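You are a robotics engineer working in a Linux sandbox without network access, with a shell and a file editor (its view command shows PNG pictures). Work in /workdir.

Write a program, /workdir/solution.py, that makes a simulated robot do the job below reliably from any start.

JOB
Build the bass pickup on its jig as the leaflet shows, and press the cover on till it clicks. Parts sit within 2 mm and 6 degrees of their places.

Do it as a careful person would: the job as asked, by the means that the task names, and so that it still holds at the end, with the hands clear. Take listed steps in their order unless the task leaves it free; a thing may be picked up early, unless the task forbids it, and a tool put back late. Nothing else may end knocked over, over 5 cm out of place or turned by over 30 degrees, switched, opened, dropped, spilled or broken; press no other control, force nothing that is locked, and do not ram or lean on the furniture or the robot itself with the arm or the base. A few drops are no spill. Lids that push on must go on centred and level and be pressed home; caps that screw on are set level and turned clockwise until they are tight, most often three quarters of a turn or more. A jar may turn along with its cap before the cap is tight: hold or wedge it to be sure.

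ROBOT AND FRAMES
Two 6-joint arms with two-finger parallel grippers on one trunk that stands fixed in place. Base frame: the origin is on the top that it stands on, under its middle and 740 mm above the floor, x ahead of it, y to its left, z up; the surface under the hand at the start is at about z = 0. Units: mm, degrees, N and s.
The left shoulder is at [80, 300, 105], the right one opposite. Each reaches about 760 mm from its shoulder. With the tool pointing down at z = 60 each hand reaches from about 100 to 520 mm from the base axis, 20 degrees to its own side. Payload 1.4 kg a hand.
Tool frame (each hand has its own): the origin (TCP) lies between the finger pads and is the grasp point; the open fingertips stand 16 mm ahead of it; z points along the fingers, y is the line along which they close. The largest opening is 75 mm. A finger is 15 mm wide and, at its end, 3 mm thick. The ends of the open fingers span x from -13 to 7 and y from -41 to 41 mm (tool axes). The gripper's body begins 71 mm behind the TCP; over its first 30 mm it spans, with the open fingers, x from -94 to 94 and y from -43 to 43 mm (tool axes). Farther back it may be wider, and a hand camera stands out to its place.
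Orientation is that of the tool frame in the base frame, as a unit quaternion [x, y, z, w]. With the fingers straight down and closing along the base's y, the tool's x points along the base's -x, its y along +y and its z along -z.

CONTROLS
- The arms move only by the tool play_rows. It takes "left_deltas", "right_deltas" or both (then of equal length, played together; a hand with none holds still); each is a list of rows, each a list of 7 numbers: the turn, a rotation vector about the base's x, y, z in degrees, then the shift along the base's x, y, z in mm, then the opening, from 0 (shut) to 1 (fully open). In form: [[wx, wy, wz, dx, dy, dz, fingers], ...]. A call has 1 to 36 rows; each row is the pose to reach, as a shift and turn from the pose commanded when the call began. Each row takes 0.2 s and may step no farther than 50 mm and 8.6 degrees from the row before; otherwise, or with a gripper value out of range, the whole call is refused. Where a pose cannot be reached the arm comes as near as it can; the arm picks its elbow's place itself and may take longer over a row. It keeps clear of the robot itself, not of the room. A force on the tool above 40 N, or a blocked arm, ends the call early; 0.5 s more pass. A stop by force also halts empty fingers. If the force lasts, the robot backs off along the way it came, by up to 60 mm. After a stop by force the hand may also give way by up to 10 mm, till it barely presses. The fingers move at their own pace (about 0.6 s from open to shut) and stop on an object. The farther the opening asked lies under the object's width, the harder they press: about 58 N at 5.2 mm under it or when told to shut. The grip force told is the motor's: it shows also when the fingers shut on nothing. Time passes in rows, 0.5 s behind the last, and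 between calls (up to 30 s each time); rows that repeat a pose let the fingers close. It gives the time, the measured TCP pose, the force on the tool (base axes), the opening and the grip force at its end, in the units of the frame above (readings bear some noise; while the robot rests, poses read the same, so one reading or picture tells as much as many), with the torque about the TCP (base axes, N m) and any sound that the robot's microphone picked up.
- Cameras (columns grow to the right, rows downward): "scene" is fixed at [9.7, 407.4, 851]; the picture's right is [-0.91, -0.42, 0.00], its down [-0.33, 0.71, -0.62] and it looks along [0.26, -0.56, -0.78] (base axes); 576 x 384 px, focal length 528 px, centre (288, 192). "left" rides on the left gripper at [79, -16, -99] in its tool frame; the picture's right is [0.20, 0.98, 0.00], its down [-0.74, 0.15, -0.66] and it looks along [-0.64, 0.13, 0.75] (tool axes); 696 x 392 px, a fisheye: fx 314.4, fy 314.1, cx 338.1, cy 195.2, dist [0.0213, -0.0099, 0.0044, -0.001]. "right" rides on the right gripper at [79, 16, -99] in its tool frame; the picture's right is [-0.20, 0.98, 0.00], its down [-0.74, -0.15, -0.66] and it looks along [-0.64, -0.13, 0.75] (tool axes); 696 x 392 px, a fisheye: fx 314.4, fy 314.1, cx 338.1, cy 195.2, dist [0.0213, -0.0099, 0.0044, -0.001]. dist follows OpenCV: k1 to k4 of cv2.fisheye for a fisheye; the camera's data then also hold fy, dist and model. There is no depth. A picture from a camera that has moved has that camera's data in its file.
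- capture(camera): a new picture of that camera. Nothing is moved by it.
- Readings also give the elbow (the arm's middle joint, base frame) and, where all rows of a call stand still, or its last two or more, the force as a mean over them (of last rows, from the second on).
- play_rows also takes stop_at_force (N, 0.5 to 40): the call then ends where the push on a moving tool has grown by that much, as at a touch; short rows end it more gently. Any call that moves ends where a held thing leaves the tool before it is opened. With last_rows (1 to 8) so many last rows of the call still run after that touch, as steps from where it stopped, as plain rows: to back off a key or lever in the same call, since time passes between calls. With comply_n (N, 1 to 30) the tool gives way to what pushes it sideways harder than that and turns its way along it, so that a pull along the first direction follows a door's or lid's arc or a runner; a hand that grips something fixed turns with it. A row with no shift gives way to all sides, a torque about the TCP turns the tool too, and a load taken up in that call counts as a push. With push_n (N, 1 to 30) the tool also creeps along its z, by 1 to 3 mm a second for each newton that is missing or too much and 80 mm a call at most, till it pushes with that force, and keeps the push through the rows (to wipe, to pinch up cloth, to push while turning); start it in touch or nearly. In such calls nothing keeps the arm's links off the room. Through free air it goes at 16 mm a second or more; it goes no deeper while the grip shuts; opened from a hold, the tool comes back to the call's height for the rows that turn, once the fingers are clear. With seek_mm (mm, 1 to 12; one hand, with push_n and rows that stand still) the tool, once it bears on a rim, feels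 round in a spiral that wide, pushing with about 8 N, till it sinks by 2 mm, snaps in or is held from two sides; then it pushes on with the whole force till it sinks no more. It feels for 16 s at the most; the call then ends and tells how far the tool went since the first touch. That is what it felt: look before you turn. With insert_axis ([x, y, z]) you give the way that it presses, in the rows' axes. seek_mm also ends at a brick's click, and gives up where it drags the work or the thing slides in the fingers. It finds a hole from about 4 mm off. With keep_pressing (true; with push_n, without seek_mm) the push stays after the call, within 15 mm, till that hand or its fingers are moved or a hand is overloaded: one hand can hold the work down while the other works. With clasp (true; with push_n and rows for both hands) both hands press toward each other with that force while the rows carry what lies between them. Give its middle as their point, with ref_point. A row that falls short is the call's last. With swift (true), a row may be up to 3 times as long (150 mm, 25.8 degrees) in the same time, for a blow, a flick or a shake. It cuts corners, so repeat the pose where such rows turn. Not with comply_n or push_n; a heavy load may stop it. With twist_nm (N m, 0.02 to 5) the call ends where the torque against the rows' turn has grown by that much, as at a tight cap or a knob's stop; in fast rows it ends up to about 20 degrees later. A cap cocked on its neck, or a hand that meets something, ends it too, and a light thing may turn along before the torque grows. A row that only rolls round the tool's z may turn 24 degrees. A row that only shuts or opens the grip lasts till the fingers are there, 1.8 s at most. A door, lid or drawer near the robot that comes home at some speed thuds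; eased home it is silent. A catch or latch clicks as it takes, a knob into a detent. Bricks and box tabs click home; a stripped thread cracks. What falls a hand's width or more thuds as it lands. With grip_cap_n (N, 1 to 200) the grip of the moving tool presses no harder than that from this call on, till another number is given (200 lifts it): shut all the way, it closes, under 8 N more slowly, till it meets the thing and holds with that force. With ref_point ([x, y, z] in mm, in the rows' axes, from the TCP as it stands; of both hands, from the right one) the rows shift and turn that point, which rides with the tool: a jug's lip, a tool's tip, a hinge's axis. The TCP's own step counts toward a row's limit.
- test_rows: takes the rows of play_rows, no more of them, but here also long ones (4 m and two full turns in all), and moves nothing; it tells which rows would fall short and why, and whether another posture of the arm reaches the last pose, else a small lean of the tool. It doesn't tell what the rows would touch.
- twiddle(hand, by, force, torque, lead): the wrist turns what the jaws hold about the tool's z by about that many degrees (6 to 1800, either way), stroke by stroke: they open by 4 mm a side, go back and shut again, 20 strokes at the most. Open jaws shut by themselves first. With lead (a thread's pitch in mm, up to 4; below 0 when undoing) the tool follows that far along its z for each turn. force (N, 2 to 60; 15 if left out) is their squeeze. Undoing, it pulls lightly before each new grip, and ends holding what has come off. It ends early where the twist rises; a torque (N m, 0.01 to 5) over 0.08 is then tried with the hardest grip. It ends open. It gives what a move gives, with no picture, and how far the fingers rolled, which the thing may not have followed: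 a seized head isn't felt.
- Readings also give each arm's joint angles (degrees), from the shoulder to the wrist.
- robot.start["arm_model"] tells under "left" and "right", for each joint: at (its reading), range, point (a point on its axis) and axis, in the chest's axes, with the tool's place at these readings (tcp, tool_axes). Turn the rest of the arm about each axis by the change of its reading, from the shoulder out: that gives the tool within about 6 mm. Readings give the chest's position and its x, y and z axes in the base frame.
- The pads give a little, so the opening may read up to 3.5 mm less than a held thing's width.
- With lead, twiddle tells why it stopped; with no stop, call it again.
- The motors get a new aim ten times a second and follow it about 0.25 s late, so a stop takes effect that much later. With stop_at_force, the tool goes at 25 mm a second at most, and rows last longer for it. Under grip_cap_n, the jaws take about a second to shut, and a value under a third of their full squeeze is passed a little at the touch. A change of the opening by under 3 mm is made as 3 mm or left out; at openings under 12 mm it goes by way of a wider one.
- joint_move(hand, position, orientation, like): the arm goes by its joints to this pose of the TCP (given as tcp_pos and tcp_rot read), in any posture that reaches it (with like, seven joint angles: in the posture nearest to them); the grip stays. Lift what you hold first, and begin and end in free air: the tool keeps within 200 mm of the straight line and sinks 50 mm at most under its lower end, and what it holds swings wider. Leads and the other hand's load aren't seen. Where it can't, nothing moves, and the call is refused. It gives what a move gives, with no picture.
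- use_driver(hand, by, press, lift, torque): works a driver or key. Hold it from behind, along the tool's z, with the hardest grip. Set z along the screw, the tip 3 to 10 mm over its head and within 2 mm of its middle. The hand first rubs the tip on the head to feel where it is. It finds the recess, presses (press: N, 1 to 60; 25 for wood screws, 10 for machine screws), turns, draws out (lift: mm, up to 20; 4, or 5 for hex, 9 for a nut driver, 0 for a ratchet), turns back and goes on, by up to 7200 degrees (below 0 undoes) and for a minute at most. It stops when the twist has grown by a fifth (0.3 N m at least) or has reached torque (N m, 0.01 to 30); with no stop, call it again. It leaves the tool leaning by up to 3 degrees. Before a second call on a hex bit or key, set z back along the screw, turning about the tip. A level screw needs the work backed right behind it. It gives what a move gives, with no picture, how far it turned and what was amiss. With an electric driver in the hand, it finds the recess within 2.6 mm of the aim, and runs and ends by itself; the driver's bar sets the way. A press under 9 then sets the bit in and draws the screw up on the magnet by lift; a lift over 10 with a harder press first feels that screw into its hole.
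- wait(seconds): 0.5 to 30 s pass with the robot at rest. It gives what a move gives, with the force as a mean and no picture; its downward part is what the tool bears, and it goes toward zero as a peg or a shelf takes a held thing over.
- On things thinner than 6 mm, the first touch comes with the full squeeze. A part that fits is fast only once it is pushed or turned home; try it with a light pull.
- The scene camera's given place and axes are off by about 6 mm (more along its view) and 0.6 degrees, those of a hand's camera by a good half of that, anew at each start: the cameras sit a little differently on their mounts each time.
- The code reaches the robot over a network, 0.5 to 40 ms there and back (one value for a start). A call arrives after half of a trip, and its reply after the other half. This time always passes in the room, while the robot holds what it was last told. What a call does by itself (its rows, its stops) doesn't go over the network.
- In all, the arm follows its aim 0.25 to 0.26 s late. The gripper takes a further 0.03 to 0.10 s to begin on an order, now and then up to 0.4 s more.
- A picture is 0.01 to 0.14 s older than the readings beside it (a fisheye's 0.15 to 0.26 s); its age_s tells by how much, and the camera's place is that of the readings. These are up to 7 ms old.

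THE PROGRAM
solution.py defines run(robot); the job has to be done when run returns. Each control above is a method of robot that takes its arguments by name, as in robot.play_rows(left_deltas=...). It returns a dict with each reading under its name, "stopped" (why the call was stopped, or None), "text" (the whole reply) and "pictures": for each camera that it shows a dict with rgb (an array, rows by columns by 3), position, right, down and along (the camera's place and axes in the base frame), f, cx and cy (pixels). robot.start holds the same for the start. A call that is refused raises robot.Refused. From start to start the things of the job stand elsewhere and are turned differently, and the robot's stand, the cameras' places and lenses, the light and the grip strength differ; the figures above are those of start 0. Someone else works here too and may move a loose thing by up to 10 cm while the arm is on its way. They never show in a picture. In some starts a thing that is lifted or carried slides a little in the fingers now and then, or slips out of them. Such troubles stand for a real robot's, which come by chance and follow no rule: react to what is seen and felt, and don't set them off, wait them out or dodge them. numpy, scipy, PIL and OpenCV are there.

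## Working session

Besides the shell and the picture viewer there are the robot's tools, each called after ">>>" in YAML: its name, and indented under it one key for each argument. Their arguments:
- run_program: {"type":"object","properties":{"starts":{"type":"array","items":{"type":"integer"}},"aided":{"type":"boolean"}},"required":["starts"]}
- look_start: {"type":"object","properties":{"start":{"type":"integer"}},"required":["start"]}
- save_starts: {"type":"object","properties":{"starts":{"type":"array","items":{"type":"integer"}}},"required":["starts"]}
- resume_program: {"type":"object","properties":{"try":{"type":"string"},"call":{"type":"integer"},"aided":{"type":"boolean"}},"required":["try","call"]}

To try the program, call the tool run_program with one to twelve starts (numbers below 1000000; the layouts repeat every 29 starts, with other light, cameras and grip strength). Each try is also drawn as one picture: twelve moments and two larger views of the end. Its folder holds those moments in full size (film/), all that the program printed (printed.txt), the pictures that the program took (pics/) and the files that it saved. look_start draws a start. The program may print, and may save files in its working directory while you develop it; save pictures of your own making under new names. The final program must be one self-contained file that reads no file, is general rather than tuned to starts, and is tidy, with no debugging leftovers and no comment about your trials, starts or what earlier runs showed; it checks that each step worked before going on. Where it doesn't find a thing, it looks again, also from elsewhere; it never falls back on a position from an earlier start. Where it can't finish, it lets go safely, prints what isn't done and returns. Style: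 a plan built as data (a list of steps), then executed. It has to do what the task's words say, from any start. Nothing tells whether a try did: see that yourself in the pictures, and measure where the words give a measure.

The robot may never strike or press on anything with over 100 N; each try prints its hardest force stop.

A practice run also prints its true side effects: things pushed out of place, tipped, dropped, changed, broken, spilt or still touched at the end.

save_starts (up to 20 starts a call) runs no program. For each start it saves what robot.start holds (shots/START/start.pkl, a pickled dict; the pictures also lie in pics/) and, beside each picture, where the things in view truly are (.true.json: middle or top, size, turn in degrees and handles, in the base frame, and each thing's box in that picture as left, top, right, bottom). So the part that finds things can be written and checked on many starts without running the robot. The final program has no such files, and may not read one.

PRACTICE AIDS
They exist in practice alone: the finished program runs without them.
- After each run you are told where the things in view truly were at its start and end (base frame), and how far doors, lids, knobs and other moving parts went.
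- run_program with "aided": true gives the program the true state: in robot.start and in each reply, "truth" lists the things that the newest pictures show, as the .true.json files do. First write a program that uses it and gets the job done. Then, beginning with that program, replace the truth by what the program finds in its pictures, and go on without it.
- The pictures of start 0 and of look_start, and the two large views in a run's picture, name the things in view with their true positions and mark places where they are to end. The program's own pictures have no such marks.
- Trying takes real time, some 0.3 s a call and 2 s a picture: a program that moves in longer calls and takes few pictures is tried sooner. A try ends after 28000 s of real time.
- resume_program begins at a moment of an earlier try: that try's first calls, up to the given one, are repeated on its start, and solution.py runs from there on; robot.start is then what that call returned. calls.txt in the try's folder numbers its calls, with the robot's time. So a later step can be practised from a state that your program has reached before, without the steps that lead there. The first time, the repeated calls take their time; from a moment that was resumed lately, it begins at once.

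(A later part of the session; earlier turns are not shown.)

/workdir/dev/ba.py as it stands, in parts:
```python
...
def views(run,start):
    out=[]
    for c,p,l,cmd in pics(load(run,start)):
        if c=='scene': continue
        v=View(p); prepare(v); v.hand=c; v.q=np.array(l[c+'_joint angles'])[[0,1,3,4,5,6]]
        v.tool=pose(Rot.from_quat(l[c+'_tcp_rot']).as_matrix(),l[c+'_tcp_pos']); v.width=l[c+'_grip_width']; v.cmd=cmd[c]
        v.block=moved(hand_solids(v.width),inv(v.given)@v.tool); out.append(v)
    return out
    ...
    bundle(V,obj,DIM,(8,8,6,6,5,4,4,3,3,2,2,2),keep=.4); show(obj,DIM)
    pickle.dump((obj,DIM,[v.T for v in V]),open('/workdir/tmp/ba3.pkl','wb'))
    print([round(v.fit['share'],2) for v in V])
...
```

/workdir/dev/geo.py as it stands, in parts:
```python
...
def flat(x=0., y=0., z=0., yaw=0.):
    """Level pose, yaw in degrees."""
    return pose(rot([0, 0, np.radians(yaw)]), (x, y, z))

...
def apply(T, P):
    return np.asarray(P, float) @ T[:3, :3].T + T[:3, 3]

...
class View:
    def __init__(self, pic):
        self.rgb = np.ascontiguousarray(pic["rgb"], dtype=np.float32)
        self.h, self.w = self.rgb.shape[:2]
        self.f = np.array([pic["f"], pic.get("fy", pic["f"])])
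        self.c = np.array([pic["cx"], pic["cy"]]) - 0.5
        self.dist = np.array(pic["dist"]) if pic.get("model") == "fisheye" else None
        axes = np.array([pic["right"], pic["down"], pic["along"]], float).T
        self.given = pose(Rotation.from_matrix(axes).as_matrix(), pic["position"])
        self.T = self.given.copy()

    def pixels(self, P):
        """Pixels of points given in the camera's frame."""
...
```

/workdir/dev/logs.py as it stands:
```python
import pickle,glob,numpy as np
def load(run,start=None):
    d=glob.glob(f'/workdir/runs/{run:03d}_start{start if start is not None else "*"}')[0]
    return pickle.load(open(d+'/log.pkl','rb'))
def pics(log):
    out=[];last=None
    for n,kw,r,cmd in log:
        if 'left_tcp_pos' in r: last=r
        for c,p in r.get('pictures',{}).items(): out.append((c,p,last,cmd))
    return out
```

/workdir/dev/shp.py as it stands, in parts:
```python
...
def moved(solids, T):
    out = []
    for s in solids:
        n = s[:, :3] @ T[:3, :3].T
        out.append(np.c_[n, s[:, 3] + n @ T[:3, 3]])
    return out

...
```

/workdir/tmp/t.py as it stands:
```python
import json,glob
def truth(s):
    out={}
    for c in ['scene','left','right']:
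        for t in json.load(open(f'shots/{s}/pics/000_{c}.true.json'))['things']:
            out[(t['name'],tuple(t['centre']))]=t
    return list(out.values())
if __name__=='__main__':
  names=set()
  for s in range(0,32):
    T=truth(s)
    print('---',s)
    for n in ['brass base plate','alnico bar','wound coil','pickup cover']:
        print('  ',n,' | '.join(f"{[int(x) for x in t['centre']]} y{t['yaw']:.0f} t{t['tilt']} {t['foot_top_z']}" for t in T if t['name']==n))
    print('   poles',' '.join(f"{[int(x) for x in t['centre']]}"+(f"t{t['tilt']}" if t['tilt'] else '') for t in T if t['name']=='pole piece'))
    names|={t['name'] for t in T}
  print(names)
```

View /workdir/tmp/a.png

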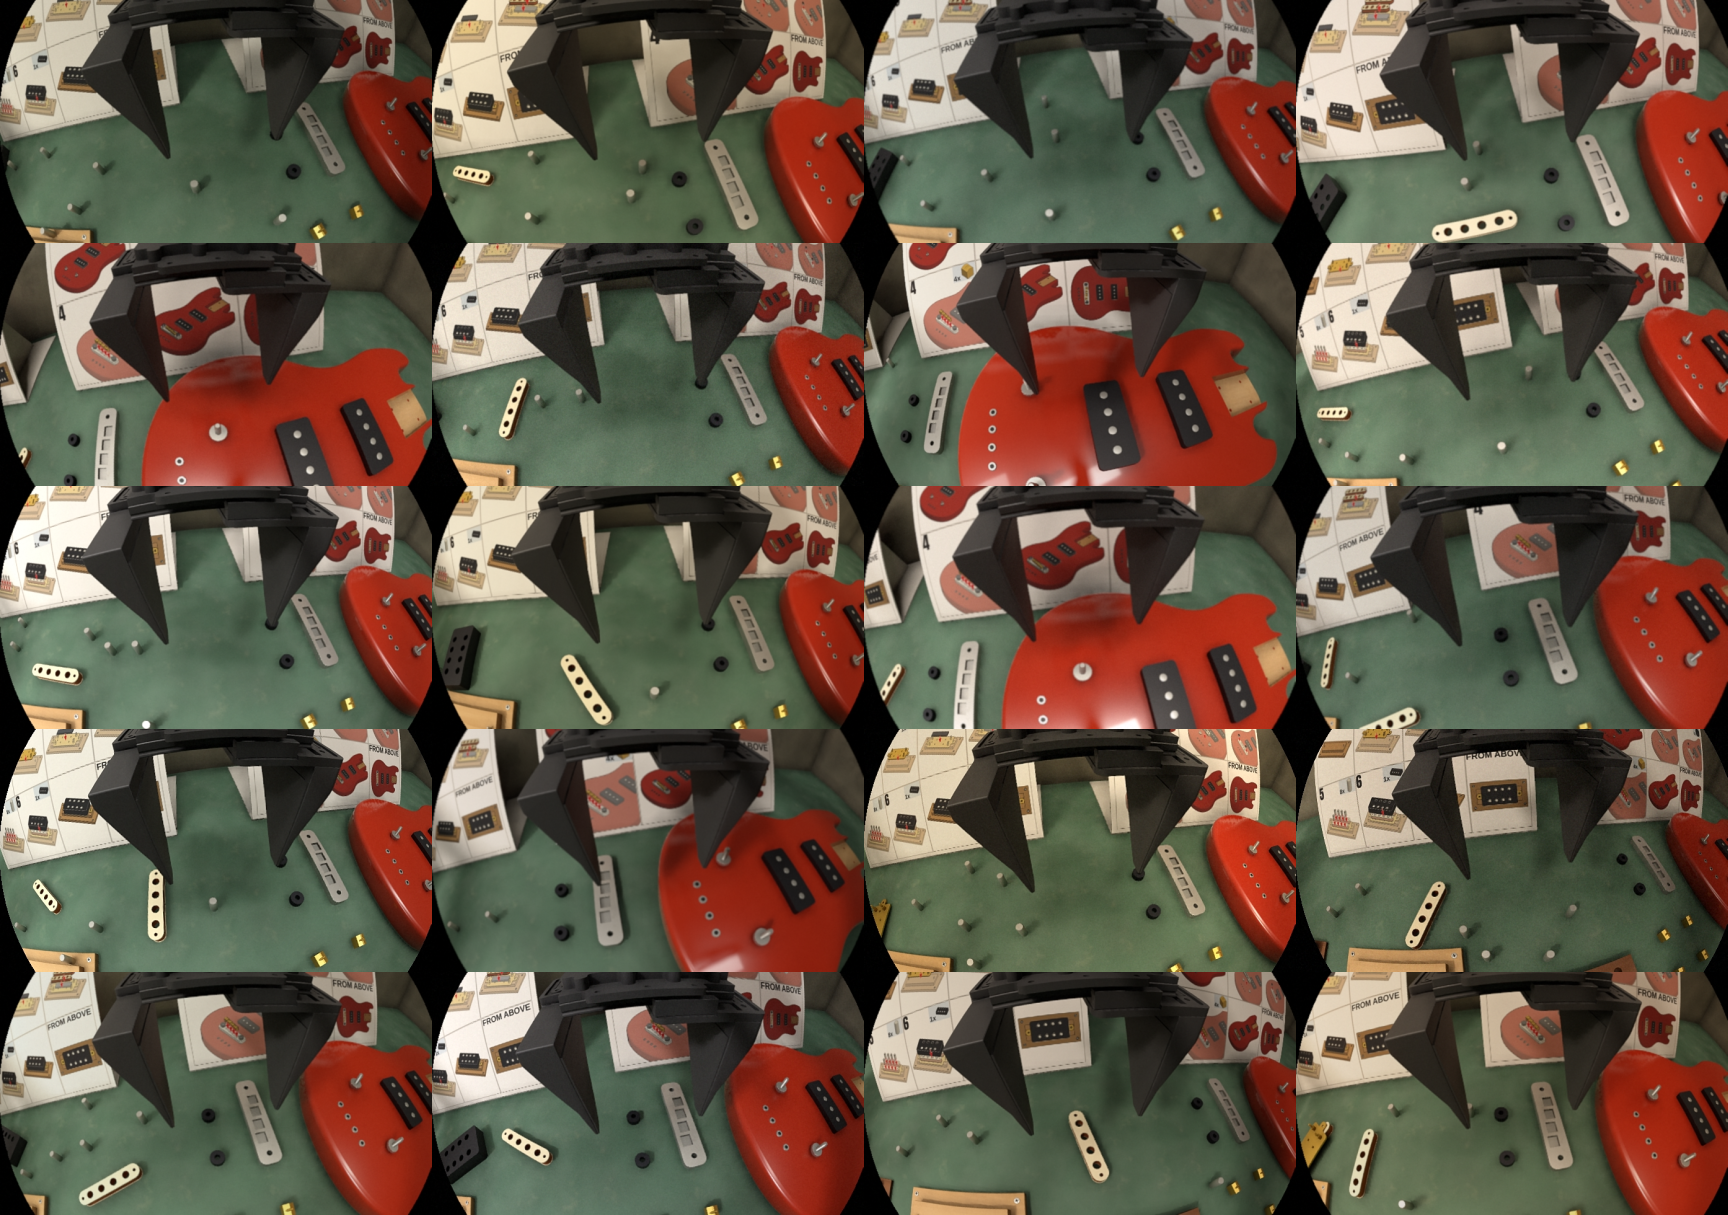

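```bash
cd /workdir; cat > tmp/d.py <<'E'
import sys; sys.path[:0]=['tmp','dev']
from t import truth
import numpy as np
from geo import *
def pts(t):
    lx,ly=t['size'][:2]; 
    if t['name']=='bridge bar': pass
    u=np.linspace(-.5,.5,15); P=np.array([(a*lx,b*ly) for a in u for b in u if abs(a)==.5 or abs(b)==.5]); 
    if t['name'] in('pole piece','knurled post nut'): P=P/np.linalg.norm(P,axis=1)[:,None]*lx/2
    a=np.radians(t['yaw']); return P@np.array([[np.cos(a),np.sin(a)],[-np.sin(a),np.cos(a)]])+t['centre'][:2]
PART=['brass base plate','alnico bar','wound coil','pole piece','pickup cover']
for s in range(29):
    T=truth(s); P=[t for t in T if t['name'] in PART]; O=[t for t in T if t['name'] not in PART]
    nut=[t for t in O if t['name']=='knurled post nut']
    j=(min(t['centre'][0] for t in nut)-70,nut[0]['centre'][1]+335) if nut else (0,0)
    def d(a,b): return np.linalg.norm(pts(a)[:,None]-pts(b)[None],axis=2).min()
    pp=sorted((d(a,b),a['name'][:5],b['name'][:5]) for i,a in enumerate(P) for b in P[:i])[:2]
    po=sorted((d(a,b),a['name'][:5],b['name'][:9]) for a in P for b in O)[:1]
    far=sorted((pts(a)[:,0].max()-j[0],a['name'][:5],a['centre'][1]-j[1]) for a in P)[-1]
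    rr=[min(np.hypot(a['centre'][0]-60,a['centre'][1]-y) for y in(300,-300)) for a in P]
    f=lambda L:' '.join(f'{x[0]:.0f}:{x[1]}-{x[2]}' for x in L)
    print(s,len(P),'jig',int(j[0]),int(j[1]),'|',f(pp),'|',f(po),'| far',int(far[0]),far[1],int(far[2]),'| r',int(min(rr)),int(max(rr)),'|',[(a['name'][:5],a['tilt'],a['foot_top_z'][0]) for a in P if (a['tilt'] or a['foot_top_z'][0]>0) and not(a['name']=='alnico bar' and a['tilt']==0)])
E
python3 tmp/d.py
```

```text
0 13 jig 328 -50 | 33:picku-pole  41:pole -pole  | 35:pole -brass sad | far 195 picku 216 | r 133 512 | [('brass', 5, 0.0), ('pole ', 0, 9.0)]
1 13 jig 328 -150 | 2:wound-brass 23:pole -brass | 109:pole -knurled p | far 133 pole  79 | r 164 458 | [('brass', 9, -1.0)]
2 11 jig 278 0 | 30:pole -pole  33:pole -wound | 32:pole -knurled p | far 194 pole  -151 | r 215 475 | [('brass', 11, -2.0)]
3 13 jig 328 50 | 40:pole -alnic 45:pole -brass | 76:pole -knurled p | far 190 pole  -145 | r 165 498 | []
4 13 jig 328 -50 | 33:picku-pole  39:alnic-brass | 101:pole -knurled p | far 231 pole  -212 | r 166 514 | [('pole ', 0, 9.0)]
5 13 jig 328 50 | 28:pole -pole  38:picku-wound | 75:pole -knurled p | far 173 pole  115 | r 143 475 | [('pole ', 0, 9.0), ('pole ', 0, 9.0)]
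6 8 jig 278 0 | 34:alnic-brass 37:pole -wound | 42:wound-knurled p | far 188 pole  -253 | r 256 439 | []
7 13 jig 328 -150 | 34:alnic-brass 34:pole -wound | 20:pole -brass sad | far 142 pole  47 | r 170 451 | [('brass', 9, -2.0), ('pole ', 0, 9.0)]
8 13 jig 0 0 | 1:alnic-brass 21:pole -wound | 50:picku-pickup le | far 435 picku 241 | r 152 386 | [('brass', 16, 4.0), ('pole ', 0, 9.0)]
9 13 jig 328 50 | 1:wound-brass 33:pole -wound | 25:pole -knurled p | far 187 picku 170 | r 132 456 | [('brass', 0, 12.0), ('pole ', 0, 9.0), ('pole ', 0, 9.0)]
10 13 jig 328 -50 | 30:pole -wound 30:picku-alnic | 143:pole -brass sad | far 171 wound -65 | r 193 439 | [('brass', 6, 0.0), ('pole ', 0, 9.0)]
11 13 jig 0 0 | 40:pole -pole  42:pole -pole  | 82:wound-bridge ba | far 471 wound -64 | r 165 436 | [('brass', 4, 0.0), ('pole ', 90, -1.0)]
12 12 jig 0 0 | 25:pole -pole  29:pole -wound | 29:wound-pickup le | far 548 pole  67 | r 168 537 | [('brass', 17, -2.0)]
13 13 jig 328 150 | 34:pole -pole  34:picku-pole  | 32:wound-knurled p | far 171 wound 91 | r 159 427 | [('brass', 10, 0.0)]
14 13 jig 328 -50 | 1:wound-brass 33:pole -pole  | 51:pole -knurled p | far 168 wound 72 | r 75 504 | [('brass', 6, 0.0), ('pole ', 0, 9.0)]
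15 13 jig 0 0 | 30:pole -wound 39:pole -wound | 70:pole -bridge ba | far 517 pole  224 | r 192 470 | [('brass', 5, -1.0)]
16 12 jig 328 -50 | 28:pole -pole  32:picku-wound | 159:pole -brass sad | far 192 pole  97 | r 167 521 | [('brass', 6, 0.0)]
17 13 jig 0 0 | 33:alnic-brass 46:pole -wound | 49:pole -pickup le | far 396 pole  -6 | r 75 443 | [('pole ', 90, -2.0)]
18 9 jig 328 -50 | 26:picku-pole  27:alnic-brass | 75:pole -knurled p | far 149 picku 49 | r 111 471 | [('brass', 9, 0.0)]
19 11 jig 328 50 | 18:wound-brass 25:picku-pole  | 38:pole -brass sad | far 176 pole  -256 | r 163 449 | [('pole ', 0, 9.0)]
20 13 jig 0 0 | 17:alnic-brass 25:picku-pole  | 98:wound-bridge le | far 482 wound 287 | r 100 426 | [('brass', 0, 17.0), ('pole ', 0, 9.0)]
21 10 jig 328 250 | 17:alnic-brass 21:picku-brass | 72:wound-knurled p | far 193 wound -32 | r 178 436 | [('pole ', 0, 9.0)]
22 13 jig 328 50 | 28:pole -pole  29:pole -brass | 108:wound-knurled p | far 191 pole  -209 | r 174 493 | [('pole ', 0, 9.0)]
23 12 jig 0 0 | 30:pole -wound 32:picku-pole  | 150:pole -bridge ba | far 517 wound 119 | r 194 447 | [('brass', 14, 0.0)]
24 11 jig 328 -50 | 28:alnic-brass 48:pole -pole  | 28:pole -brass sad | far 166 wound 40 | r 227 493 | [('brass', 3, 0.0), ('pole ', 0, 9.0)]
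25 13 jig 0 0 | 1:wound-brass 45:alnic-brass | 143:pole -bridge ba | far 515 pole  307 | r 139 519 | [('brass', 2, 9.0)]
26 13 jig 328 150 | 1:wound-brass 20:wound-brass | 101:pole -knurled p | far 179 picku 266 | r 138 455 | [('brass', 3, 10.0)]
27 13 jig 328 -50 | 9:alnic-brass 24:pole -pole  | 116:wound-knurled p | far 173 picku 282 | r 211 473 | [('brass', 22, -3.0), ('pole ', 0, 9.0)]
28 13 jig 328 -50 | 26:alnic-brass 27:pole -wound | 146:pole -knurled p | far 180 pole  -90 | r 171 471 | [('brass', 6, -1.0)]
```

```bash
cd /workdir; cat > tmp/e.py <<'E'
import sys; sys.path[:0]=['dev']
from ba import *
V=views(6,3); obj,DIM,Ts=pickle.load(open('tmp/ba3.pkl','rb'))
for v,T in zip(V,Ts): v.T=T
# top-down mosaics: mat carving
xs,ys=np.meshgrid(np.arange(-60,720,1.),np.arange(-450,600,1.),indexing='ij'); P=np.dstack([xs,ys,0*xs]).reshape(-1,3)
acc=[]
for v in V[3::2]:
    Pc=apply(inv(v.T),P); uv=v.pixels(Pc).reshape(*xs.shape,2).astype(np.float32)
    im=cv2.remap(v.rgb,uv[...,0],uv[...,1],cv2.INTER_LINEAR); im[(Pc[:,2]<0).reshape(xs.shape)]=0
    acc.append(im.astype(np.uint8))
A=np.array(acc); g=(A[...,1]>1.1*A[...,0].astype(np.float32))&(A[...,1]>50)&(A[...,1]>1.05*A[...,2].astype(np.float32))
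cnt=g.sum(0); best=np.take_along_axis(A,A.max(-1).argmax(0)[None,...,None],0)[0]
out=np.where(cnt[...,None]>=2,np.array([40,90,60]),best).astype(np.uint8)[::-1,::-1].copy()
for x in range(0,701,100): cv2.line(out,(0,719-x),(1050,719-x),(255,255,0),1); cv2.putText(out,str(x),(2,717-x),0,.4,(255,255,0))
for y in range(-400,501,100): cv2.line(out,(599-y,0),(599-y,780),(255,255,0),1); cv2.putText(out,str(y),(601-y,770),0,.4,(255,255,0))
cv2.imwrite('tmp/a.png',out[...,::-1])
E
python3 tmp/e.py
```

```text
(no output)
```

View /workdir/tmp/a.png

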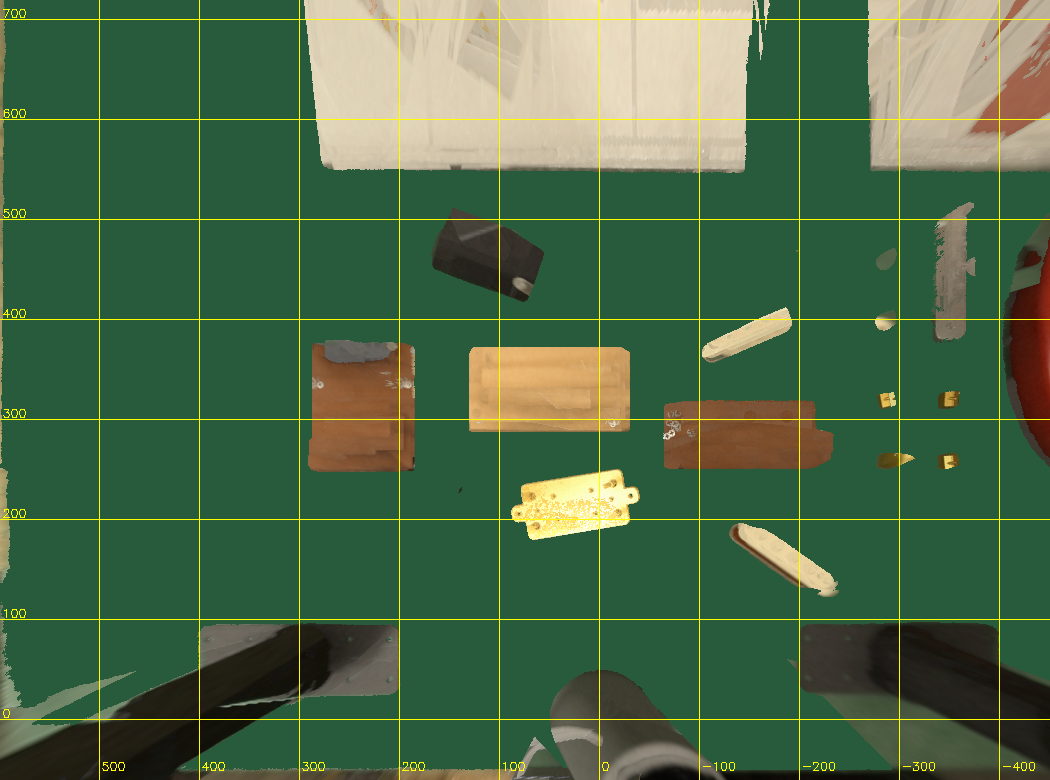

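```bash
cd /workdir; cat > tmp/col2.py <<'E'
import sys; sys.path[:0]=['dev']
import json,cv2,numpy as np,pickle
from ba import *
def norm(im):
    lin=(im.astype(np.float32)/255)**2.0
    b=cv2.blur(lin,(5,5))+1e-3
    m=(b[...,1]>1.2*b[...,0])&(b[...,1]>1.1*b[...,2])&(b[...,1]>.02)
    return lin/np.median(lin[m],0)
def feat(n):
    n=n+.02; return np.stack([np.log(n[...,0]/n[...,1]),np.log(n[...,2]/n[...,1]),np.log(n[...,1])],-1)
S={}
for s in range(40):
    for c in ('left','right'):
        f=feat(cv2.GaussianBlur(norm(cv2.imread(f'shots/{s}/pics/000_{c}.png')[...,::-1]),(0,0),.8))
        m=(np.abs(f[...,0])<.25)&(np.abs(f[...,1])<.25)&(f[...,2]>-1.5); m=cv2.erode(m.astype(np.uint8),np.ones((9,9)))>0
        S.setdefault('mat',[]).append(f[m][::300])
        for t in json.load(open(f'shots/{s}/pics/000_{c}.true.json'))['things']:
            if 'box' not in t: continue
            l,tp,r,b=t['box']
            if l<60 or r>630 or tp<3 or (b>170 and r>150 and l<560): continue
            x=f[tp:b,l:r].reshape(-1,3); x=x[(x[:,0]>.15)]
            if len(x)>10: S.setdefault(t['name'],[]).append(x[np.random.randint(len(x),size=40)])
V=views(6,3); obj,DIM,Ts=pickle.load(open('tmp/ba3.pkl','rb'))
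cams=pickle.load(open('tmp/cams.pkl','rb'))
for st in (3,32,61):
    V=views(6,st)
    for v in V[::2]:
        r=[r for r in cams[st] if np.abs(r['tool']-v.tool).max()<1e-6]
        if not r: continue
        v.T=r[0]['T']; f=feat(cv2.GaussianBlur(norm(v.rgb),(0,0),.8)); blk=moved(v.block,v.T)
        for o in obj:
            top={'jig':(120,36,19.6),'rack':(140,14,16),'stand':(20,60,17),'bar':(60,12,6.2),'cover':(90,14,22),'pole':(4,4,22)}.get(o[0])
            if not top: continue
            for nm,P in ((o[0]+'_top',np.c_[np.random.uniform(-.5,.5,(20,2))*top[:2]+[-27.5*(o[0]=='stand'),0],np.full(20,top[2])]),)+((('pole_side',np.c_[np.random.uniform(-2,2,(20,2)),np.random.uniform(6,14,20)]),) if o[0]=='pole' else ()):
                P=apply(flat(*o[1:]),P); Pc=apply(inv(v.T),P); uv=v.pixels(Pc).round().astype(int)
                ok=(uv[:,0]>60)&(uv[:,0]<630)&(uv[:,1]>2)&(uv[:,1]<150)&(np.linalg.norm(Pc,axis=1)<400)
                if ok.any(): S.setdefault(nm,[]).append(f[uv[ok,1],uv[ok,0]])
for k,v in S.items():
    x=np.vstack(v); q=np.percentile(x,[2,15,50,85,98],axis=0); print(f'{k:18s}',len(v),'a',q[:,0],'b',q[:,1],'l',q[:,2])
E
python3 tmp/col2.py
```

```text
mat                80 a [-0.1  -0.05 -0.    0.03  0.07] b [-0.12 -0.06  0.    0.03  0.06] l [-0.86 -0.37  0.05  0.31  0.5 ]
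pole piece         99 a [0.16 0.21 0.35 0.47 0.53] b [-0.1   0.01  0.14  0.28  0.37] l [-0.98 -0.39  0.21  1.01  1.5 ]
knurled post nut   40 a [0.17 0.24 0.37 0.43 0.48] b [0.13 0.23 0.39 0.45 0.51] l [-3.35 -2.62 -1.89 -1.49 -0.93]
wound coil         14 a [0.18 0.38 0.56 0.83 1.59] b [-0.93 -0.25  0.04  0.1   0.25] l [-2.51 -1.14  1.04  1.59  1.73]
brass saddle       8 a [0.17 0.35 0.64 0.8  0.91] b [-1.81 -1.48 -0.81 -0.42 -0.18] l [-0.98 -0.66 -0.1   1.48  1.65]
bridge bar         2 a [0.28 0.49 0.53 0.56 0.6 ] b [0.07 0.26 0.31 0.34 0.38] l [-1.64  0.03  0.77  1.04  1.31]
alnico bar         11 a [0.3  0.39 0.57 1.13 1.26] b [-0.45 -0.24  0.25  0.47  0.51] l [-2.18 -0.85 -0.26  0.02  0.24]
pickup cover       4 a [0.27 0.43 0.47 0.51 0.84] b [-0.32  0.2   0.31  0.34  0.36] l [-2.7  -2.26 -1.83 -1.26  0.69]
brass base plate   1 a [0.4  0.86 0.9  0.93 1.03] b [-1.71 -1.37 -1.22 -0.31 -0.17] l [-1.37  0.23  0.67  0.9   1.09]
pole_side          149 a [0.04 0.15 0.3  0.42 0.54] b [-0.23 -0.15 -0.05  0.1   0.19] l [-1.25 -0.83 -0.48 -0.07  0.27]
rack_top           34 a [0.77 1.1  1.29 1.36 1.42] b [-0.59 -0.54 -0.45 -0.18  0.1 ] l [-1.31 -1.07 -0.58 -0.15  0.21]
pole_top           109 a [0.37 0.43 0.48 0.51 0.54] b [0.18 0.22 0.27 0.33 0.37] l [0.01 0.49 0.78 1.11 1.5 ]
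jig_top            66 a [0.71 0.85 0.89 0.94 1.05] b [-0.64 -0.45 -0.38 -0.31 -0.22] l [-0.83  0.12  0.6   0.99  1.27]
bar_top            28 a [0.38 0.39 0.41 0.42 0.44] b [0.42 0.44 0.47 0.49 0.53] l [-0.8  -0.59 -0.32 -0.01  0.18]
stand_top          22 a [1.14 1.19 1.24 1.28 1.35] b [-0.51 -0.47 -0.4  -0.3  -0.24] l [-0.63 -0.44 -0.27 -0.1   0.03]
cover_top          9 a [0.46 0.5  0.52 0.55 0.58] b [0.23 0.27 0.32 0.38 0.43] l [-2.34 -2.06 -1.85 -1.56 -1.46]
```

```bash
mkdir -p /workdir/src; cd /workdir/src
cat > 10_geometry.py <<'E'
"""Builds the bass pickup on its jig: base plate, bar, two coils, eight poles, cover.

The hand cameras find the parts by colour and fit their outlines to the edges in the pictures. One Kalman filter
holds the parts' poses together with the errors of both arms, so that every picture also calibrates the arm that
took it. Lengths are in mm, poses are 4 x 4 matrices, and a twist is a rotation vector (radians) and a shift.
"""
import itertools
from dataclasses import dataclass

import cv2
import numpy as np
from scipy.linalg import block_diag
from scipy.spatial import ConvexHull
from scipy.spatial.transform import Rotation

DEG = np.pi / 180
UP = np.array([0., 0., 1.])


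# ---------------------------------------------------------------- geometry

def rot(v):
    return cv2.Rodrigues(np.asarray(v, float).reshape(3))[0]


def rotvec(T):
    return Rotation.from_matrix(T[:3, :3]).as_rotvec()


def pose(R=np.eye(3), p=(0, 0, 0)):
    T = np.eye(4)
    T[:3, :3], T[:3, 3] = R, p
    return T


def flat(x=0., y=0., z=0., yaw=0.):
    """A level pose; yaw in degrees."""
    return pose(rot(UP * yaw * DEG), (x, y, z))


def inv(T):
    return pose(T[:3, :3].T, -T[:3, :3].T @ T[:3, 3])


def apply(T, P):
    return np.asarray(P, float) @ T[:3, :3].T + T[:3, 3]


def step_of(twist):
    return pose(rot(twist[:3]), twist[3:6])


def twist_of(T):
    return np.r_[rotvec(T), T[:3, 3]]


def adjoint(T):
    """Carries a twist from T's frame to the frame that T is given in."""
    R = T[:3, :3]
    return np.block([[R, np.zeros((3, 3))], [np.cross(T[:3, 3], R.T).T, R]])


def unit(v):
    v = np.asarray(v, float)
    return v / (np.linalg.norm(v, axis=-1, keepdims=True) + 1e-12)


def raised(T, height):
    return flat(z=height) @ T


def heading(T):
    return np.arctan2(T[1, 0], T[0, 0]) / DEG


def tilt(T):
    return np.arccos(np.clip(T[2, 2], -1, 1)) / DEG


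def spread(turn, shift):
    """Covariance of a twist from standard deviations in degrees and mm, each one number or three."""
    return np.diag(np.r_[np.ones(3) * turn * DEG, np.ones(3) * shift] ** 2)


DOWN = pose(np.diag([-1., 1., -1.]))


# ---------------------------------------------------------------- convex solids: rows of plane normals and offsets

def prism(lx, ly, r, z0, z1, centre=(0, 0)):
    a = np.arange(16) * np.pi / 8 if r else np.arange(4) * np.pi / 2
    n = np.c_[np.cos(a), np.sin(a), 0 * a]
    d = np.abs(n[:, :2]) @ [lx / 2 - r, ly / 2 - r] + r + n[:, :2] @ centre
    return np.vstack([np.c_[n, d], [0, 0, 1, z1], [0, 0, -1, -z0]])


def hull(corners):
    planes = np.unique(ConvexHull(corners).equations.round(3), axis=0)
    return planes * [1, 1, 1, -1]


def moved(solids, T):
    normals = [s[:, :3] @ T[:3, :3].T for s in solids]
    return [np.c_[n, s[:, 3] + n @ T[:3, 3]] for n, s in zip(normals, solids)]


def gap(points, solids):
    """Roughly the least distance from the points to the solids; below zero inside."""
    return min((points @ s[:, :3].T - s[:, 3]).max(1).min() for s in solids)


def hidden(points, eye, solids, grow=0.):
    """Which points lie behind one of the solids, each grown by a margin."""
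    hit = np.zeros(len(points), bool)
    for s in solids:
        room = s[:, 3:] + grow - s[:, :3] @ points.T
        rate = s[:, :3] @ (eye - points).T
        t = room / np.where(np.abs(rate) < 1e-9, 1e-9, rate)
        hit |= np.where(rate < 0, t, 0).max(0) < np.where(rate >= 0, t, 1).min(0)
    return hit
E
cat > 20_shapes.py <<'E'


# ---------------------------------------------------------------- shapes: origin under the middle, x along the length

ANY, LIGHT, DARK, WARM = range(4)    # what is known of an edge: its inside is lighter, darker or redder
CORNERS = [(i, j) for i in (-1, 1) for j in (-1, 1)]


def rounded(lx, ly, r, n, centre=(0, 0)):
    """Points and normals round a rectangle with round corners; n counts them per long side, short side and corner."""
    points, normals = [], []
    for k, signs in enumerate(((1, 1), (-1, 1), (-1, -1), (1, -1))):
        c = np.array([lx / 2 - r, ly / 2 - r]) * signs
        for a in (k + (np.arange(n[2]) + .5) / max(n[2], 1)) * np.pi / 2:
            normals.append([np.cos(a), np.sin(a)])
            points.append(c + r * np.array(normals[-1]))
        out = np.array([np.cos((k + 1) * np.pi / 2), np.sin((k + 1) * np.pi / 2)])
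        end = c * ((-1, 1) if k % 2 == 0 else (1, -1))
        for t in (np.arange(n[k % 2]) + .5) / max(n[k % 2], 1):
            points.append(c + t * (end - c) + r * out)
            normals.append(out)
    return np.array(points) + centre, np.array(normals)


class Shape:
    """The edges that a thing shows, the solids that it fills and some points of its plain surface."""

    def __init__(self, size=(0, 0, 0)):
        self.size = np.array(size, float)
        self.edges = np.zeros((0, 12))    # point, direction, outward direction, kind, facing, weight
        self.flanks = np.zeros((0, 6))    # of upright cylinders: x, y, z, radius, kind, weight
        self.solids, self.skin = [], np.zeros((0, 3))

    def add(self, points, along, out, kind, facing=0, weight=1.):
        """Facing is 1 for edges that count only on the camera's side of the thing, -1 only on the far side."""
        rest = [np.broadcast_to(v, points.shape) for v in (along, out, (kind, facing, weight))]
        self.edges = np.vstack([self.edges, np.hstack([points, *rest])])

    def level(self, points, normals, z, kind, facing=0, weight=1.):
        out = np.c_[normals, np.zeros(len(points))]
        self.add(np.c_[points, np.full(len(points), z)], np.cross(UP, out), out, kind, facing, weight)

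    def block(self, lx, ly, r, z0, z1, n, near, far, foot=None, centre=(0, 0), keep=None):
        points, normals = rounded(lx, ly, r, n, centre)
        if keep:
            points, normals = points[keep(*points.T)], normals[keep(*points.T)]
        for z, kind, facing, weight in ((z1, near, 1, 1), (z1, far, -1, 1), (z0, foot, 1, .5)):
            if kind is not None:
                self.level(points, normals, z, kind, facing, weight)
        self.solids.append(prism(lx, ly, r, z0, z1, centre))

    def ring(self, x, y, z, r, kind, n=3, weight=1.):
        self.level(*rounded(2 * r, 2 * r, r, (0, 0, n), (x, y)), z, kind, 0, weight)

    def flank(self, x, y, r, z0, z1, kind, n, weight=1.):
        rows = [(x, y, z, r, kind, weight) for z in z0 + (np.arange(n) + .5) / n * (z1 - z0)]
        self.flanks = np.vstack([self.flanks, rows])

    def pin(self, x, y, r, z0, z1):
        self.flank(x, y, r, z0, z1, ANY, 3, .5)
        self.solids.append(prism(2 * r, 2 * r, r, z0, z1, (x, y)))

    def paint(self, xs, ys, z):
        self.skin = np.vstack([self.skin, list(itertools.product(xs, ys, [z]))])

    def outline(self, eye):
        """The rows of edges as seen from the eye, and which of them count from there."""
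        side = np.sum(unit(eye - self.edges[:, :3]) * self.edges[:, 6:9], 1)
        facing = self.edges[:, 10]
        counts = np.where(facing > 0, side > .12, facing * side >= 0)
        f = np.repeat(self.flanks, 2, 0)
        d = eye[:2] - f[:, :2]
        far = np.linalg.norm(d, axis=1)
        a = np.arctan2(d[:, 1], d[:, 0]) + (-1) ** np.arange(len(f)) * np.arccos(np.minimum(f[:, 3] / far, 1))
        out = np.c_[np.cos(a), np.sin(a), 0 * a]
        sides = np.c_[f[:, :3] + out * f[:, 3:4], 0 * out + UP, out, f[:, 4], 0 * a, f[:, 5]]
        return np.vstack([self.edges, sides]), np.r_[counts, far > 5 * f[:, 3]]


def jig_shape(lx=160, ly=80, h=9, pad_x=127.6, pad_y=41.7, top=19.6, screw_x=71, screw_y=31):
    s = Shape((lx, ly, top))
    s.block(lx, ly, 0, 0, h, (28, 14, 0), LIGHT, WARM)
    s.block(pad_x, pad_y, 0, h, top, (22, 8, 0), LIGHT, None, DARK)
    for i, j in CORNERS:
        s.ring(i * screw_x, j * screw_y, h, 3.3, ANY, 2, .5)
    for i in (-1, 1):
        s.pin(i * 56.5, 0, 1.9, top, 25)
    s.paint(np.linspace(-60, 60, 7), (-32, 32), h)
    s.paint(np.linspace(-45, 45, 5), (-10, 10), top)
    return s


def rack_shape(lx=150, ly=64, h=16):
    s = Shape((lx, ly, h))
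    s.block(lx, ly, 0, 0, h, (24, 10, 0), LIGHT, WARM)
    for x, y in itertools.product((-51, -17, 17, 51), (-18, 18)):
        s.ring(x, y, h, 5.35, DARK, 2)
    s.paint((-68, -34, 0, 34, 68), (-22, -9, 9, 22), h)
    return s


def stand_shape(lx=124.5, ly=100, h=5, block_x=-27.5, block_lx=35, block_ly=75, top=17):
    s = Shape((lx, ly, h))
    s.block(lx, ly, 0, 0, h, (20, 16, 0), LIGHT, WARM)
    s.block(block_lx, block_ly, 0, h, top, (6, 12, 0), LIGHT, None, DARK, (block_x, 0))
    s.solids.append(prism(12, 50, 0, h, 15, (47.5, 0)))
    for i in (-1, 1):
        s.ring(23, i * 43, h, 3.3, ANY, 2)
    s.paint((-54, 0, 15, 30), (-30, -10, 10, 30), h)
    s.paint((-36, -20), (-25, 0, 25), top)
    return s


def plate_shape(lx=102, ly=55.4, r=5.2, h=2.5, ears=128, ear_y=16, hole_x=56.5, post_x=41, post_y=15, seat=9.2):
    s = Shape((ears, ly, h))
    s.block(lx, ly, r, 0, h, (26, 14, 3), LIGHT, WARM, keep=lambda x, y: abs(y) > 10)
    s.block(ears, ear_y, 6, 0, h, (40, 1, 3), LIGHT, WARM, keep=lambda x, y: abs(x) > 53)
    for i in (-1, 1):
        s.ring(i * hole_x, 0, h, 2.2, DARK, 2)
    for i, j in CORNERS:
        s.block(7.5, 7.5, 3.75, h, seat, (0, 0, 3), LIGHT, None, DARK, (i * post_x, j * post_y))
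        s.flank(i * post_x, j * post_y, 3.75, h, seat, DARK, 2, .5)
        s.pin(i * post_x, j * post_y, 1.9, seat, 18)
    s.paint(np.linspace(-30, 30, 5), (-22, -5, 5, 22), h)
    s.paint((-48, 48), (-22, -6, 6, 22), h)
    return s


def bar_shape(lx=70, ly=19, h=6.2):
    s = Shape((lx, ly, h))
    s.block(lx, ly, 0, 0, h, (22, 7, 0), LIGHT, ANY, DARK)
    s.paint(np.linspace(-30, 30, 7), (-5, 0, 5), h)
    return s


def coil_shape(lx=95, ly=19.1, h=12.1, inner=9.5, outer=28.5, r=4.9, end=41, end_r=2.1):
    s = Shape((lx, ly, h))
    s.block(lx, ly, ly / 2, 0, h, (20, 0, 4), LIGHT, LIGHT)
    for i in (-1, 1):
        s.ring(i * inner, 0, h, r, DARK)
        s.ring(i * outer, 0, h, r, DARK)
        s.ring(i * end, 0, h, end_r, DARK, 2)
    s.paint((-36, -19, 0, 19, 36), (-4, 0, 4), h)
    return s


def pole_shape(r=4.75, h=22):
    s = Shape((2 * r, 2 * r, h))
    s.block(2 * r, 2 * r, r, 0, h, (0, 0, 4), LIGHT, ANY, ANY)
    s.flank(0, 0, r, 0, h, ANY, 7, .7)
    s.paint((-1.5, 1.5), (-1.5, 1.5), h)
    return s


def cover_shape(lx=102, ly=55.4, r=5.5, h=22, inner=9.5, outer=28.5, row=15, hole=5.4):
    s = Shape((lx, ly, h))
    s.block(lx, ly, r, 0, h, (24, 12, 3), LIGHT, DARK, DARK)
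    for x, y in itertools.product((-outer, -inner, inner, outer), (-row, row)):
        s.ring(x, y, h, hole, ANY, 2, .7)
    s.paint((-43, -19, 0, 19, 43), (-22, -4, 4, 22), h)
    return s


def fingers_shape(width):
    """The outline of the open fingers as their camera sees it, in the tool frame."""
    s = Shape()
    for side in (-1, 1):
        for a, b, out, n in (((-8.2, 0, 13.5), (-57, 2.5, -45), (0, -1, 0), 14),
                             ((7, 0, 16), (-8.2, 0, 13.5), (0, -1, 1), 4),
                             ((7.4, 2.9, 16), (7.6, 7.7, -11.9), (0, 1, 0), 8),
                             ((7.6, 7.7, -11.9), (7.8, 23.5, -50), (0, 1, 0), 12)):
            a, b = (np.add(p, (0, width / 2, 0)) * (1, side, 1) for p in (a, b))
            s.add(np.linspace(a, b, n + 4)[2:-2], unit(b - a), unit(out) * (1, side, 1), DARK)
    return s


FINGER_SECTIONS = ((16, -7, 3), (-12, -31, 7.7), (-50, -60, 23.5), (-72, -60, 23.5))    # z, back x, thickness
FINGER = [np.array([(x, y, z) for z, back, thick in pair for x in (back, 7.6) for y in (0, thick)], float)
          for pair in itertools.pairwise(FINGER_SECTIONS)]
PALM = np.array(list(itertools.product((-60, 15), (-62, 62), (-105, -68))), float)
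CAMERA = np.array(list(itertools.product((60, 100), (-38, 38), (-135, -80))), float)
FINGER_SOLIDS, PALM_SOLID, CAMERA_SOLID = [hull(c) for c in FINGER], hull(PALM), hull(CAMERA)


def hand_solids(width):
    """Fingers and palm in the tool frame."""
    return [s for side in (-1, 1)
            for s in moved(FINGER_SOLIDS, pose(np.diag([1., side, 1.]), (0, side * width / 2, 0)))] + [PALM_SOLID]


def hand_points(width):
    """Points all over the fingers, the palm and the camera in the tool frame."""
    def filled(corners, *counts):
        grid = corners.reshape(2, 2, 2, 3)
        for axis, n in enumerate(counts):
            grid = np.linspace(grid.take(0, axis), grid.take(1, axis), n, axis=axis)
        return grid.reshape(-1, 3)
    finger = np.vstack([filled(c, n, 6, 2) for c, n in zip(FINGER, (8, 5, 2))]) + (0, width / 2, 0)
    return np.vstack([finger, finger * (1, -1, 1), filled(PALM, 4, 6, 2), filled(CAMERA, 3, 4, 3)])
E
cat > 30_pictures.py <<'E'


# ---------------------------------------------------------------- pictures

MAT, PINE, WALNUT, BRASS, CREAM, BLACK, SLATE, STEEL, OTHER = range(9)


class View:
    """A picture of a hand camera, in linear light and scaled so that the green mat has the colour (1, 1, 1)."""

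    def __init__(self, picture):
        light = (np.asarray(picture["rgb"], np.float32) / 255) ** 2
        r, g, b = cv2.split(cv2.blur(light, (5, 5)))
        green = (g > 1.2 * r) & (g > 1.1 * b) & (g > .02)
        light /= np.median(light[green], 0) if green.mean() > .01 else np.float32([.13, .19, .12])
        self.light = np.dstack([light, light[..., 0] - light[..., 1]])
        self.size = np.array(light.shape[1::-1])
        self.focal = np.array([picture["f"], picture["fy"]])
        self.centre = np.array([picture["cx"], picture["cy"]]) - .5
        self.dist = np.array(picture["dist"])
        axes = np.transpose([picture["right"], picture["down"], picture["along"]])
        self.given = pose(Rotation.from_matrix(axes).as_matrix(), picture["position"])
        self.slopes = {}
        r, g, b = cv2.split(np.log(cv2.GaussianBlur(light, (0, 0), .8) + .02))
        red, blue = r - g, b - g
        self.colours = np.select(
            [(red < .17) & (np.abs(blue) < .25) & (g > -1.8), (red > .5) & (blue < -.8), red > 1.6,
             (red > 1.08) & (blue < -.15), (red > .7) & (blue < -.15), (g < -1.15) & (blue > .05),
             (blue > red - .08) & (blue > .25), (g > .3) & (red > .4) & (blue < red - .38), red < .7],
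            [MAT, BRASS, OTHER, WALNUT, PINE, BLACK, SLATE, CREAM, STEEL], OTHER).astype(np.uint8)

    def bend(self, angle):
        s, k = angle * angle, self.dist
        return 1 + s * (k[0] + s * (k[1] + s * (k[2] + s * k[3])))

    def pixels(self, points):
        """Pixels of points that are given in the camera's frame."""
        r = np.hypot(points[..., 0], points[..., 1]) + 1e-9
        angle = np.minimum(np.arctan2(r, points[..., 2]), 1.5)
        return points[..., :2] * (angle * self.bend(angle) / r)[..., None] * self.focal + self.centre

    def rays(self, uv):
        m = (np.asarray(uv, float) - self.centre) / self.focal
        angle = r = np.linalg.norm(m, axis=-1, keepdims=True) + 1e-9
        for _ in range(4):
            angle = r / self.bend(angle)
        return np.concatenate([m / r * np.sin(angle), np.cos(angle)], -1)

    def inside(self, uv):
        in_lens = np.linalg.norm((uv - self.centre) / self.focal, axis=-1) < 1.06
        return in_lens & (uv > 5).all(-1) & (uv < self.size - 6).all(-1)

    def colour_at(self, uv):
        u, v = np.clip(uv.round(), 0, self.size - 1).astype(int).T
        return self.colours[v, u]

    def slope(self, blur):
        """Gradients of brightness and of redness."""
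        if blur not in self.slopes:
            rgb = self.light[..., :3] + .03
            both = np.dstack([30 * np.log(rgb.mean(2)), 39 * np.log(rgb[..., 0] / rgb[..., 1])])
            both = cv2.GaussianBlur(both, (0, 0), blur) * np.float32(np.hypot(blur, .9) * .31)
            self.slopes[blur] = np.dstack([cv2.Sobel(both, -1, 1, 0), cv2.Sobel(both, -1, 0, 1)])
        return self.slopes[blur]

    def edges_near(self, uv, normals, kinds, reach):
        """The offset along each normal to the best edge within reach, and that edge's strength."""
        s = np.arange(-int(2 * reach) - 5, int(2 * reach) + 6) / 2
        profile = 0
        for aside in (-.7, .7):
            at = (uv + aside * normals[:, ::-1] * (1, -1))[:, None] + s[:, None] * normals[:, None]
            profile = profile + cv2.remap(self.light, at.astype(np.float32), None, cv2.INTER_CUBIC) / 2
        x = np.arange(-4, 5) / 2
        kernel = x * np.exp(-x * x)
        windows = np.lib.stride_tricks.sliding_window_view(profile, 9, axis=1)
        rise = windows @ (kernel / (kernel @ x))
        level = np.maximum(windows[..., :3, :].mean((2, 3)), 0) + .03
        grey = rise[..., :3].mean(2)
        response = np.choose(kinds[:, None], [np.sqrt((rise[..., :3] ** 2).mean(2)), -grey, grey, -rise[..., 3]])
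        before, at, after, s = response[:, :-2], response[:, 1:-1], response[:, 2:], s[5:-5]
        strength = np.where((at >= before) & (at > after), 50 * np.maximum(at, 0) / np.sqrt(level[:, 1:-1]), 0)
        best = np.arange(len(uv)), np.argmax(np.sqrt(strength) * np.exp(-.7 * (s / reach) ** 2), 1)
        bow = np.minimum(before[best] - 2 * at[best] + after[best], -1e-6)
        return s[best[1]] + np.clip((before[best] - after[best]) / bow / 4, -.5, .5), strength[best]


class Fit:
    """A shape at a pose C in the camera's frame, to be drawn onto the edges in the picture."""

    def __init__(self, view, shape, C, blockers=()):
        self.view, self.shape, self.blockers = view, shape, blockers
        self.share, self.information = 0., np.zeros((6, 6))
        self.set(C)

    def in_sight(self, points, sink=.15):
        eye = inv(self.C)[:3, 3]
        seen = self.view.inside(self.view.pixels(apply(self.C, points)))
        seen[seen] = ~hidden(points[seen], eye, self.shape.solids, -sink)
        ahead = apply(self.C, points[seen] + 3 * unit(eye - points[seen]))
        seen[seen] = ~hidden(ahead, np.zeros(3), self.blockers, .8)
        return seen

    def set(self, C):
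        self.C = C
        rows, counts = self.shape.outline(inv(C)[:3, 3])
        rows = rows[counts]
        seen = self.in_sight(rows[:, :3])
        self.exposed = seen.sum() / max(len(rows), 1)
        self.points, self.along, self.out = np.split(rows[seen, :9], 3, axis=1)
        self.kinds, self.weights = rows[seen, 9].astype(int), rows[seen, 11]

    def image(self):
        """Pixels of the edge points, their outward normals, and how a twist of the shape moves them along these."""
        def pixels(shift):
            return self.view.pixels(apply(self.C, self.points + .05 * shift))
        uv = pixels(0)
        normals = unit(pixels(self.along) - uv)[:, ::-1] * (1, -1)
        normals *= np.where(np.sum(normals * (pixels(self.out) - uv), 1) < 0, -1, 1)[:, None]
        g = np.stack([np.sum((pixels(axis) - uv) * normals, 1) / .05 for axis in np.eye(3)], 1)
        return uv, normals, np.c_[np.cross(self.points, g), g]

    def search(self, cov):
        """Looks through the poses that the covariance allows, from coarse to fine."""
        dice = np.random.default_rng(0)
        while len(self.points) >= 8:
            _, normals, J = self.image()
            doubt = np.sqrt(np.mean(np.sum(J @ cov * J, 1)))
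            if doubt < 1.3:
                return
            twists = dice.standard_normal((int(np.clip(150 * doubt, 300, 1500)), 6)) @ np.linalg.cholesky(cov).T * 1.3
            twists[0] = 0
            some = np.linspace(0, len(J) - 1, min(90, len(J))).astype(int)
            points = self.points[some] @ Rotation.from_rotvec(twists[:, :3]).as_matrix().transpose(0, 2, 1)
            uv = self.view.pixels(apply(self.C, points + twists[:, None, 3:]).astype(np.float32))
            g = cv2.remap(self.view.slope(1.2 if doubt < 3 else 2 if doubt < 7 else 3.5),
                          uv.astype(np.float32), None, cv2.INTER_LINEAR)
            nu, nv = normals[some].T
            light, warm = g[..., 0] * nu + g[..., 2] * nv, g[..., 1] * nu + g[..., 3] * nv
            match = np.choose(self.kinds[some], [light ** 2 + warm ** 2, np.minimum(light, 0) ** 2,
                                                 np.maximum(light, 0) ** 2, 2 * np.minimum(warm, 0) ** 2])
            score = match / ((g * g).sum(2) + 100) @ self.weights[some]
            self.set(self.C @ step_of(twists[score.argmax()]))
            cov = cov / 4

    def refine(self, expected, cov, reaches=(3, 2, 1.5, 1.5)):
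        """Weighs the edges against the expected pose. A seventh unknown is how far bright areas bleed."""
        prior = np.linalg.inv(block_diag(cov, .25 ** 2))
        for reach in reaches:
            if len(self.points) < 8:
                return
            uv, normals, J = self.image()
            J = np.c_[J, np.take([0, 1, -1, 1], self.kinds)]
            offset, strength = self.view.edges_near(uv, normals, self.kinds, reach)
            so_far, x = np.r_[twist_of(inv(expected) @ self.C), 0], np.zeros(7)
            for _ in range(5):
                misfit = offset - J @ x
                w = self.weights * strength ** 2 / (strength ** 2 + 9) / (1 + (misfit / (.3 * reach)) ** 2) / .45 ** 2
                H = J.T * w @ J
                x = np.linalg.solve(H + prior, J.T @ (w * offset) - prior @ so_far)
            self.C = self.C @ step_of(x)
        self.good = (np.abs(misfit) < .8) & (strength > 1.5)
        self.share = self.weights @ self.good / self.weights.sum()
        self.information = H[:6, :6] - np.outer(H[:6, 6], H[:6, 6]) / (H[6, 6] + prior[6, 6])

    def run(self, cov):
        expected = self.C
        self.search(cov)
        self.refine(expected, cov)
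        return self

    def coloured(self, colours):
        """The share of the plain surface in sight that has one of these colours; one half if none is in sight."""
        skin = self.shape.skin[self.in_sight(self.shape.skin)]
        if not len(skin):
            return .5
        return np.isin(self.view.colour_at(self.view.pixels(apply(self.C, skin))), colours).mean()
E
```

```text
(no output)
```

```bash
cd /workdir; python3 tmp/c.py | grep -A1 -E "bas" | grep -v sca | grep -v '^--' | tr -s ' ' | cut -c1-330
```

```text
 +bas [0.09 0.09 0.09 0.3 0.33 0.19] [-1.06 -0.38 0.75 2.32 -2.28 -0.79 0.04 -0.06 0.38 -0.86 1.01 1.71 0.05 -0.1 0.68 0.37 -0.11 -0.02 -0.02 -0.04 -0.07 -0.01 -0.37 -0.79 0.4 10.61 -2.84 -5.62]
 +bas [0.07 0.07 0.1 0.27 0.37 0.21] [ -0.24 0. 0.7 -2.63 0.47 -1.21 0.25 -0.15 0.02 4.51 -0.96 -0.35 0.06 -0.13 0.64 0.76 -0.1 -0.02 -0.02 -0.02 -0.07 -0.03 0.22 -0.89 -0.38 -10.08 -1.71
 -1.12]
 +bas [0.08 0.07 0.11 0.31 0.4 0.2 ] [-0.17 -0.34 0.25 2.25 -2.23 0.38 0.33 -0.19 -0.49 1.25 1.84 -2.23 0.05 0. 0.59 0.69 -0.11 -0.02 -0.03 -0.04 -0.05 -0.02 -0.38 -0.74 -0.56 10.16 -2.82 -4.76]
 +bas [0.12 0.07 0.11 0.3 0.35 0.27] [ 0.56 0.11 -0.98 -2.75 0.53 -0.98 0.51 0.43 -0.34 -7.42 -0.14 3.63 0.07 0.22 0.53 1.13 -0.11 -0.03 -0.02 -0.04 -0.06 -0.04 0.17 -0.86 0.39 -10.55 -1.38
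 0.34]
 +bas [0.07 0.09 0.1 0.3 0.33 0.16] [-0.75 -0.51 0.88 2.39 -2.31 -0.46 0.38 0.27 0.45 1.37 -2.46 2.42 0.06 -0.13 0.65 0.18 -0.1 -0. 0. -0.02 -0.07 -0.03 -0.47 -0.78 -0.02 10.2 -2.71 -6.09]
 +bas [0.13 0.11 0.08 0.22 0.34 0.28] [ 0.02 0.25 -0.41 -2.82 0.51 -0.83 0.62 0.09 -0.13 3.44 2.06 3.66 0.06 0.1 0.57 1.04 -0.11 -0.02 -0.01 -0.02 -0.04 -0.01 0.13 -0.89 -0.15 -10.67 -1.28
 -0.02]
```

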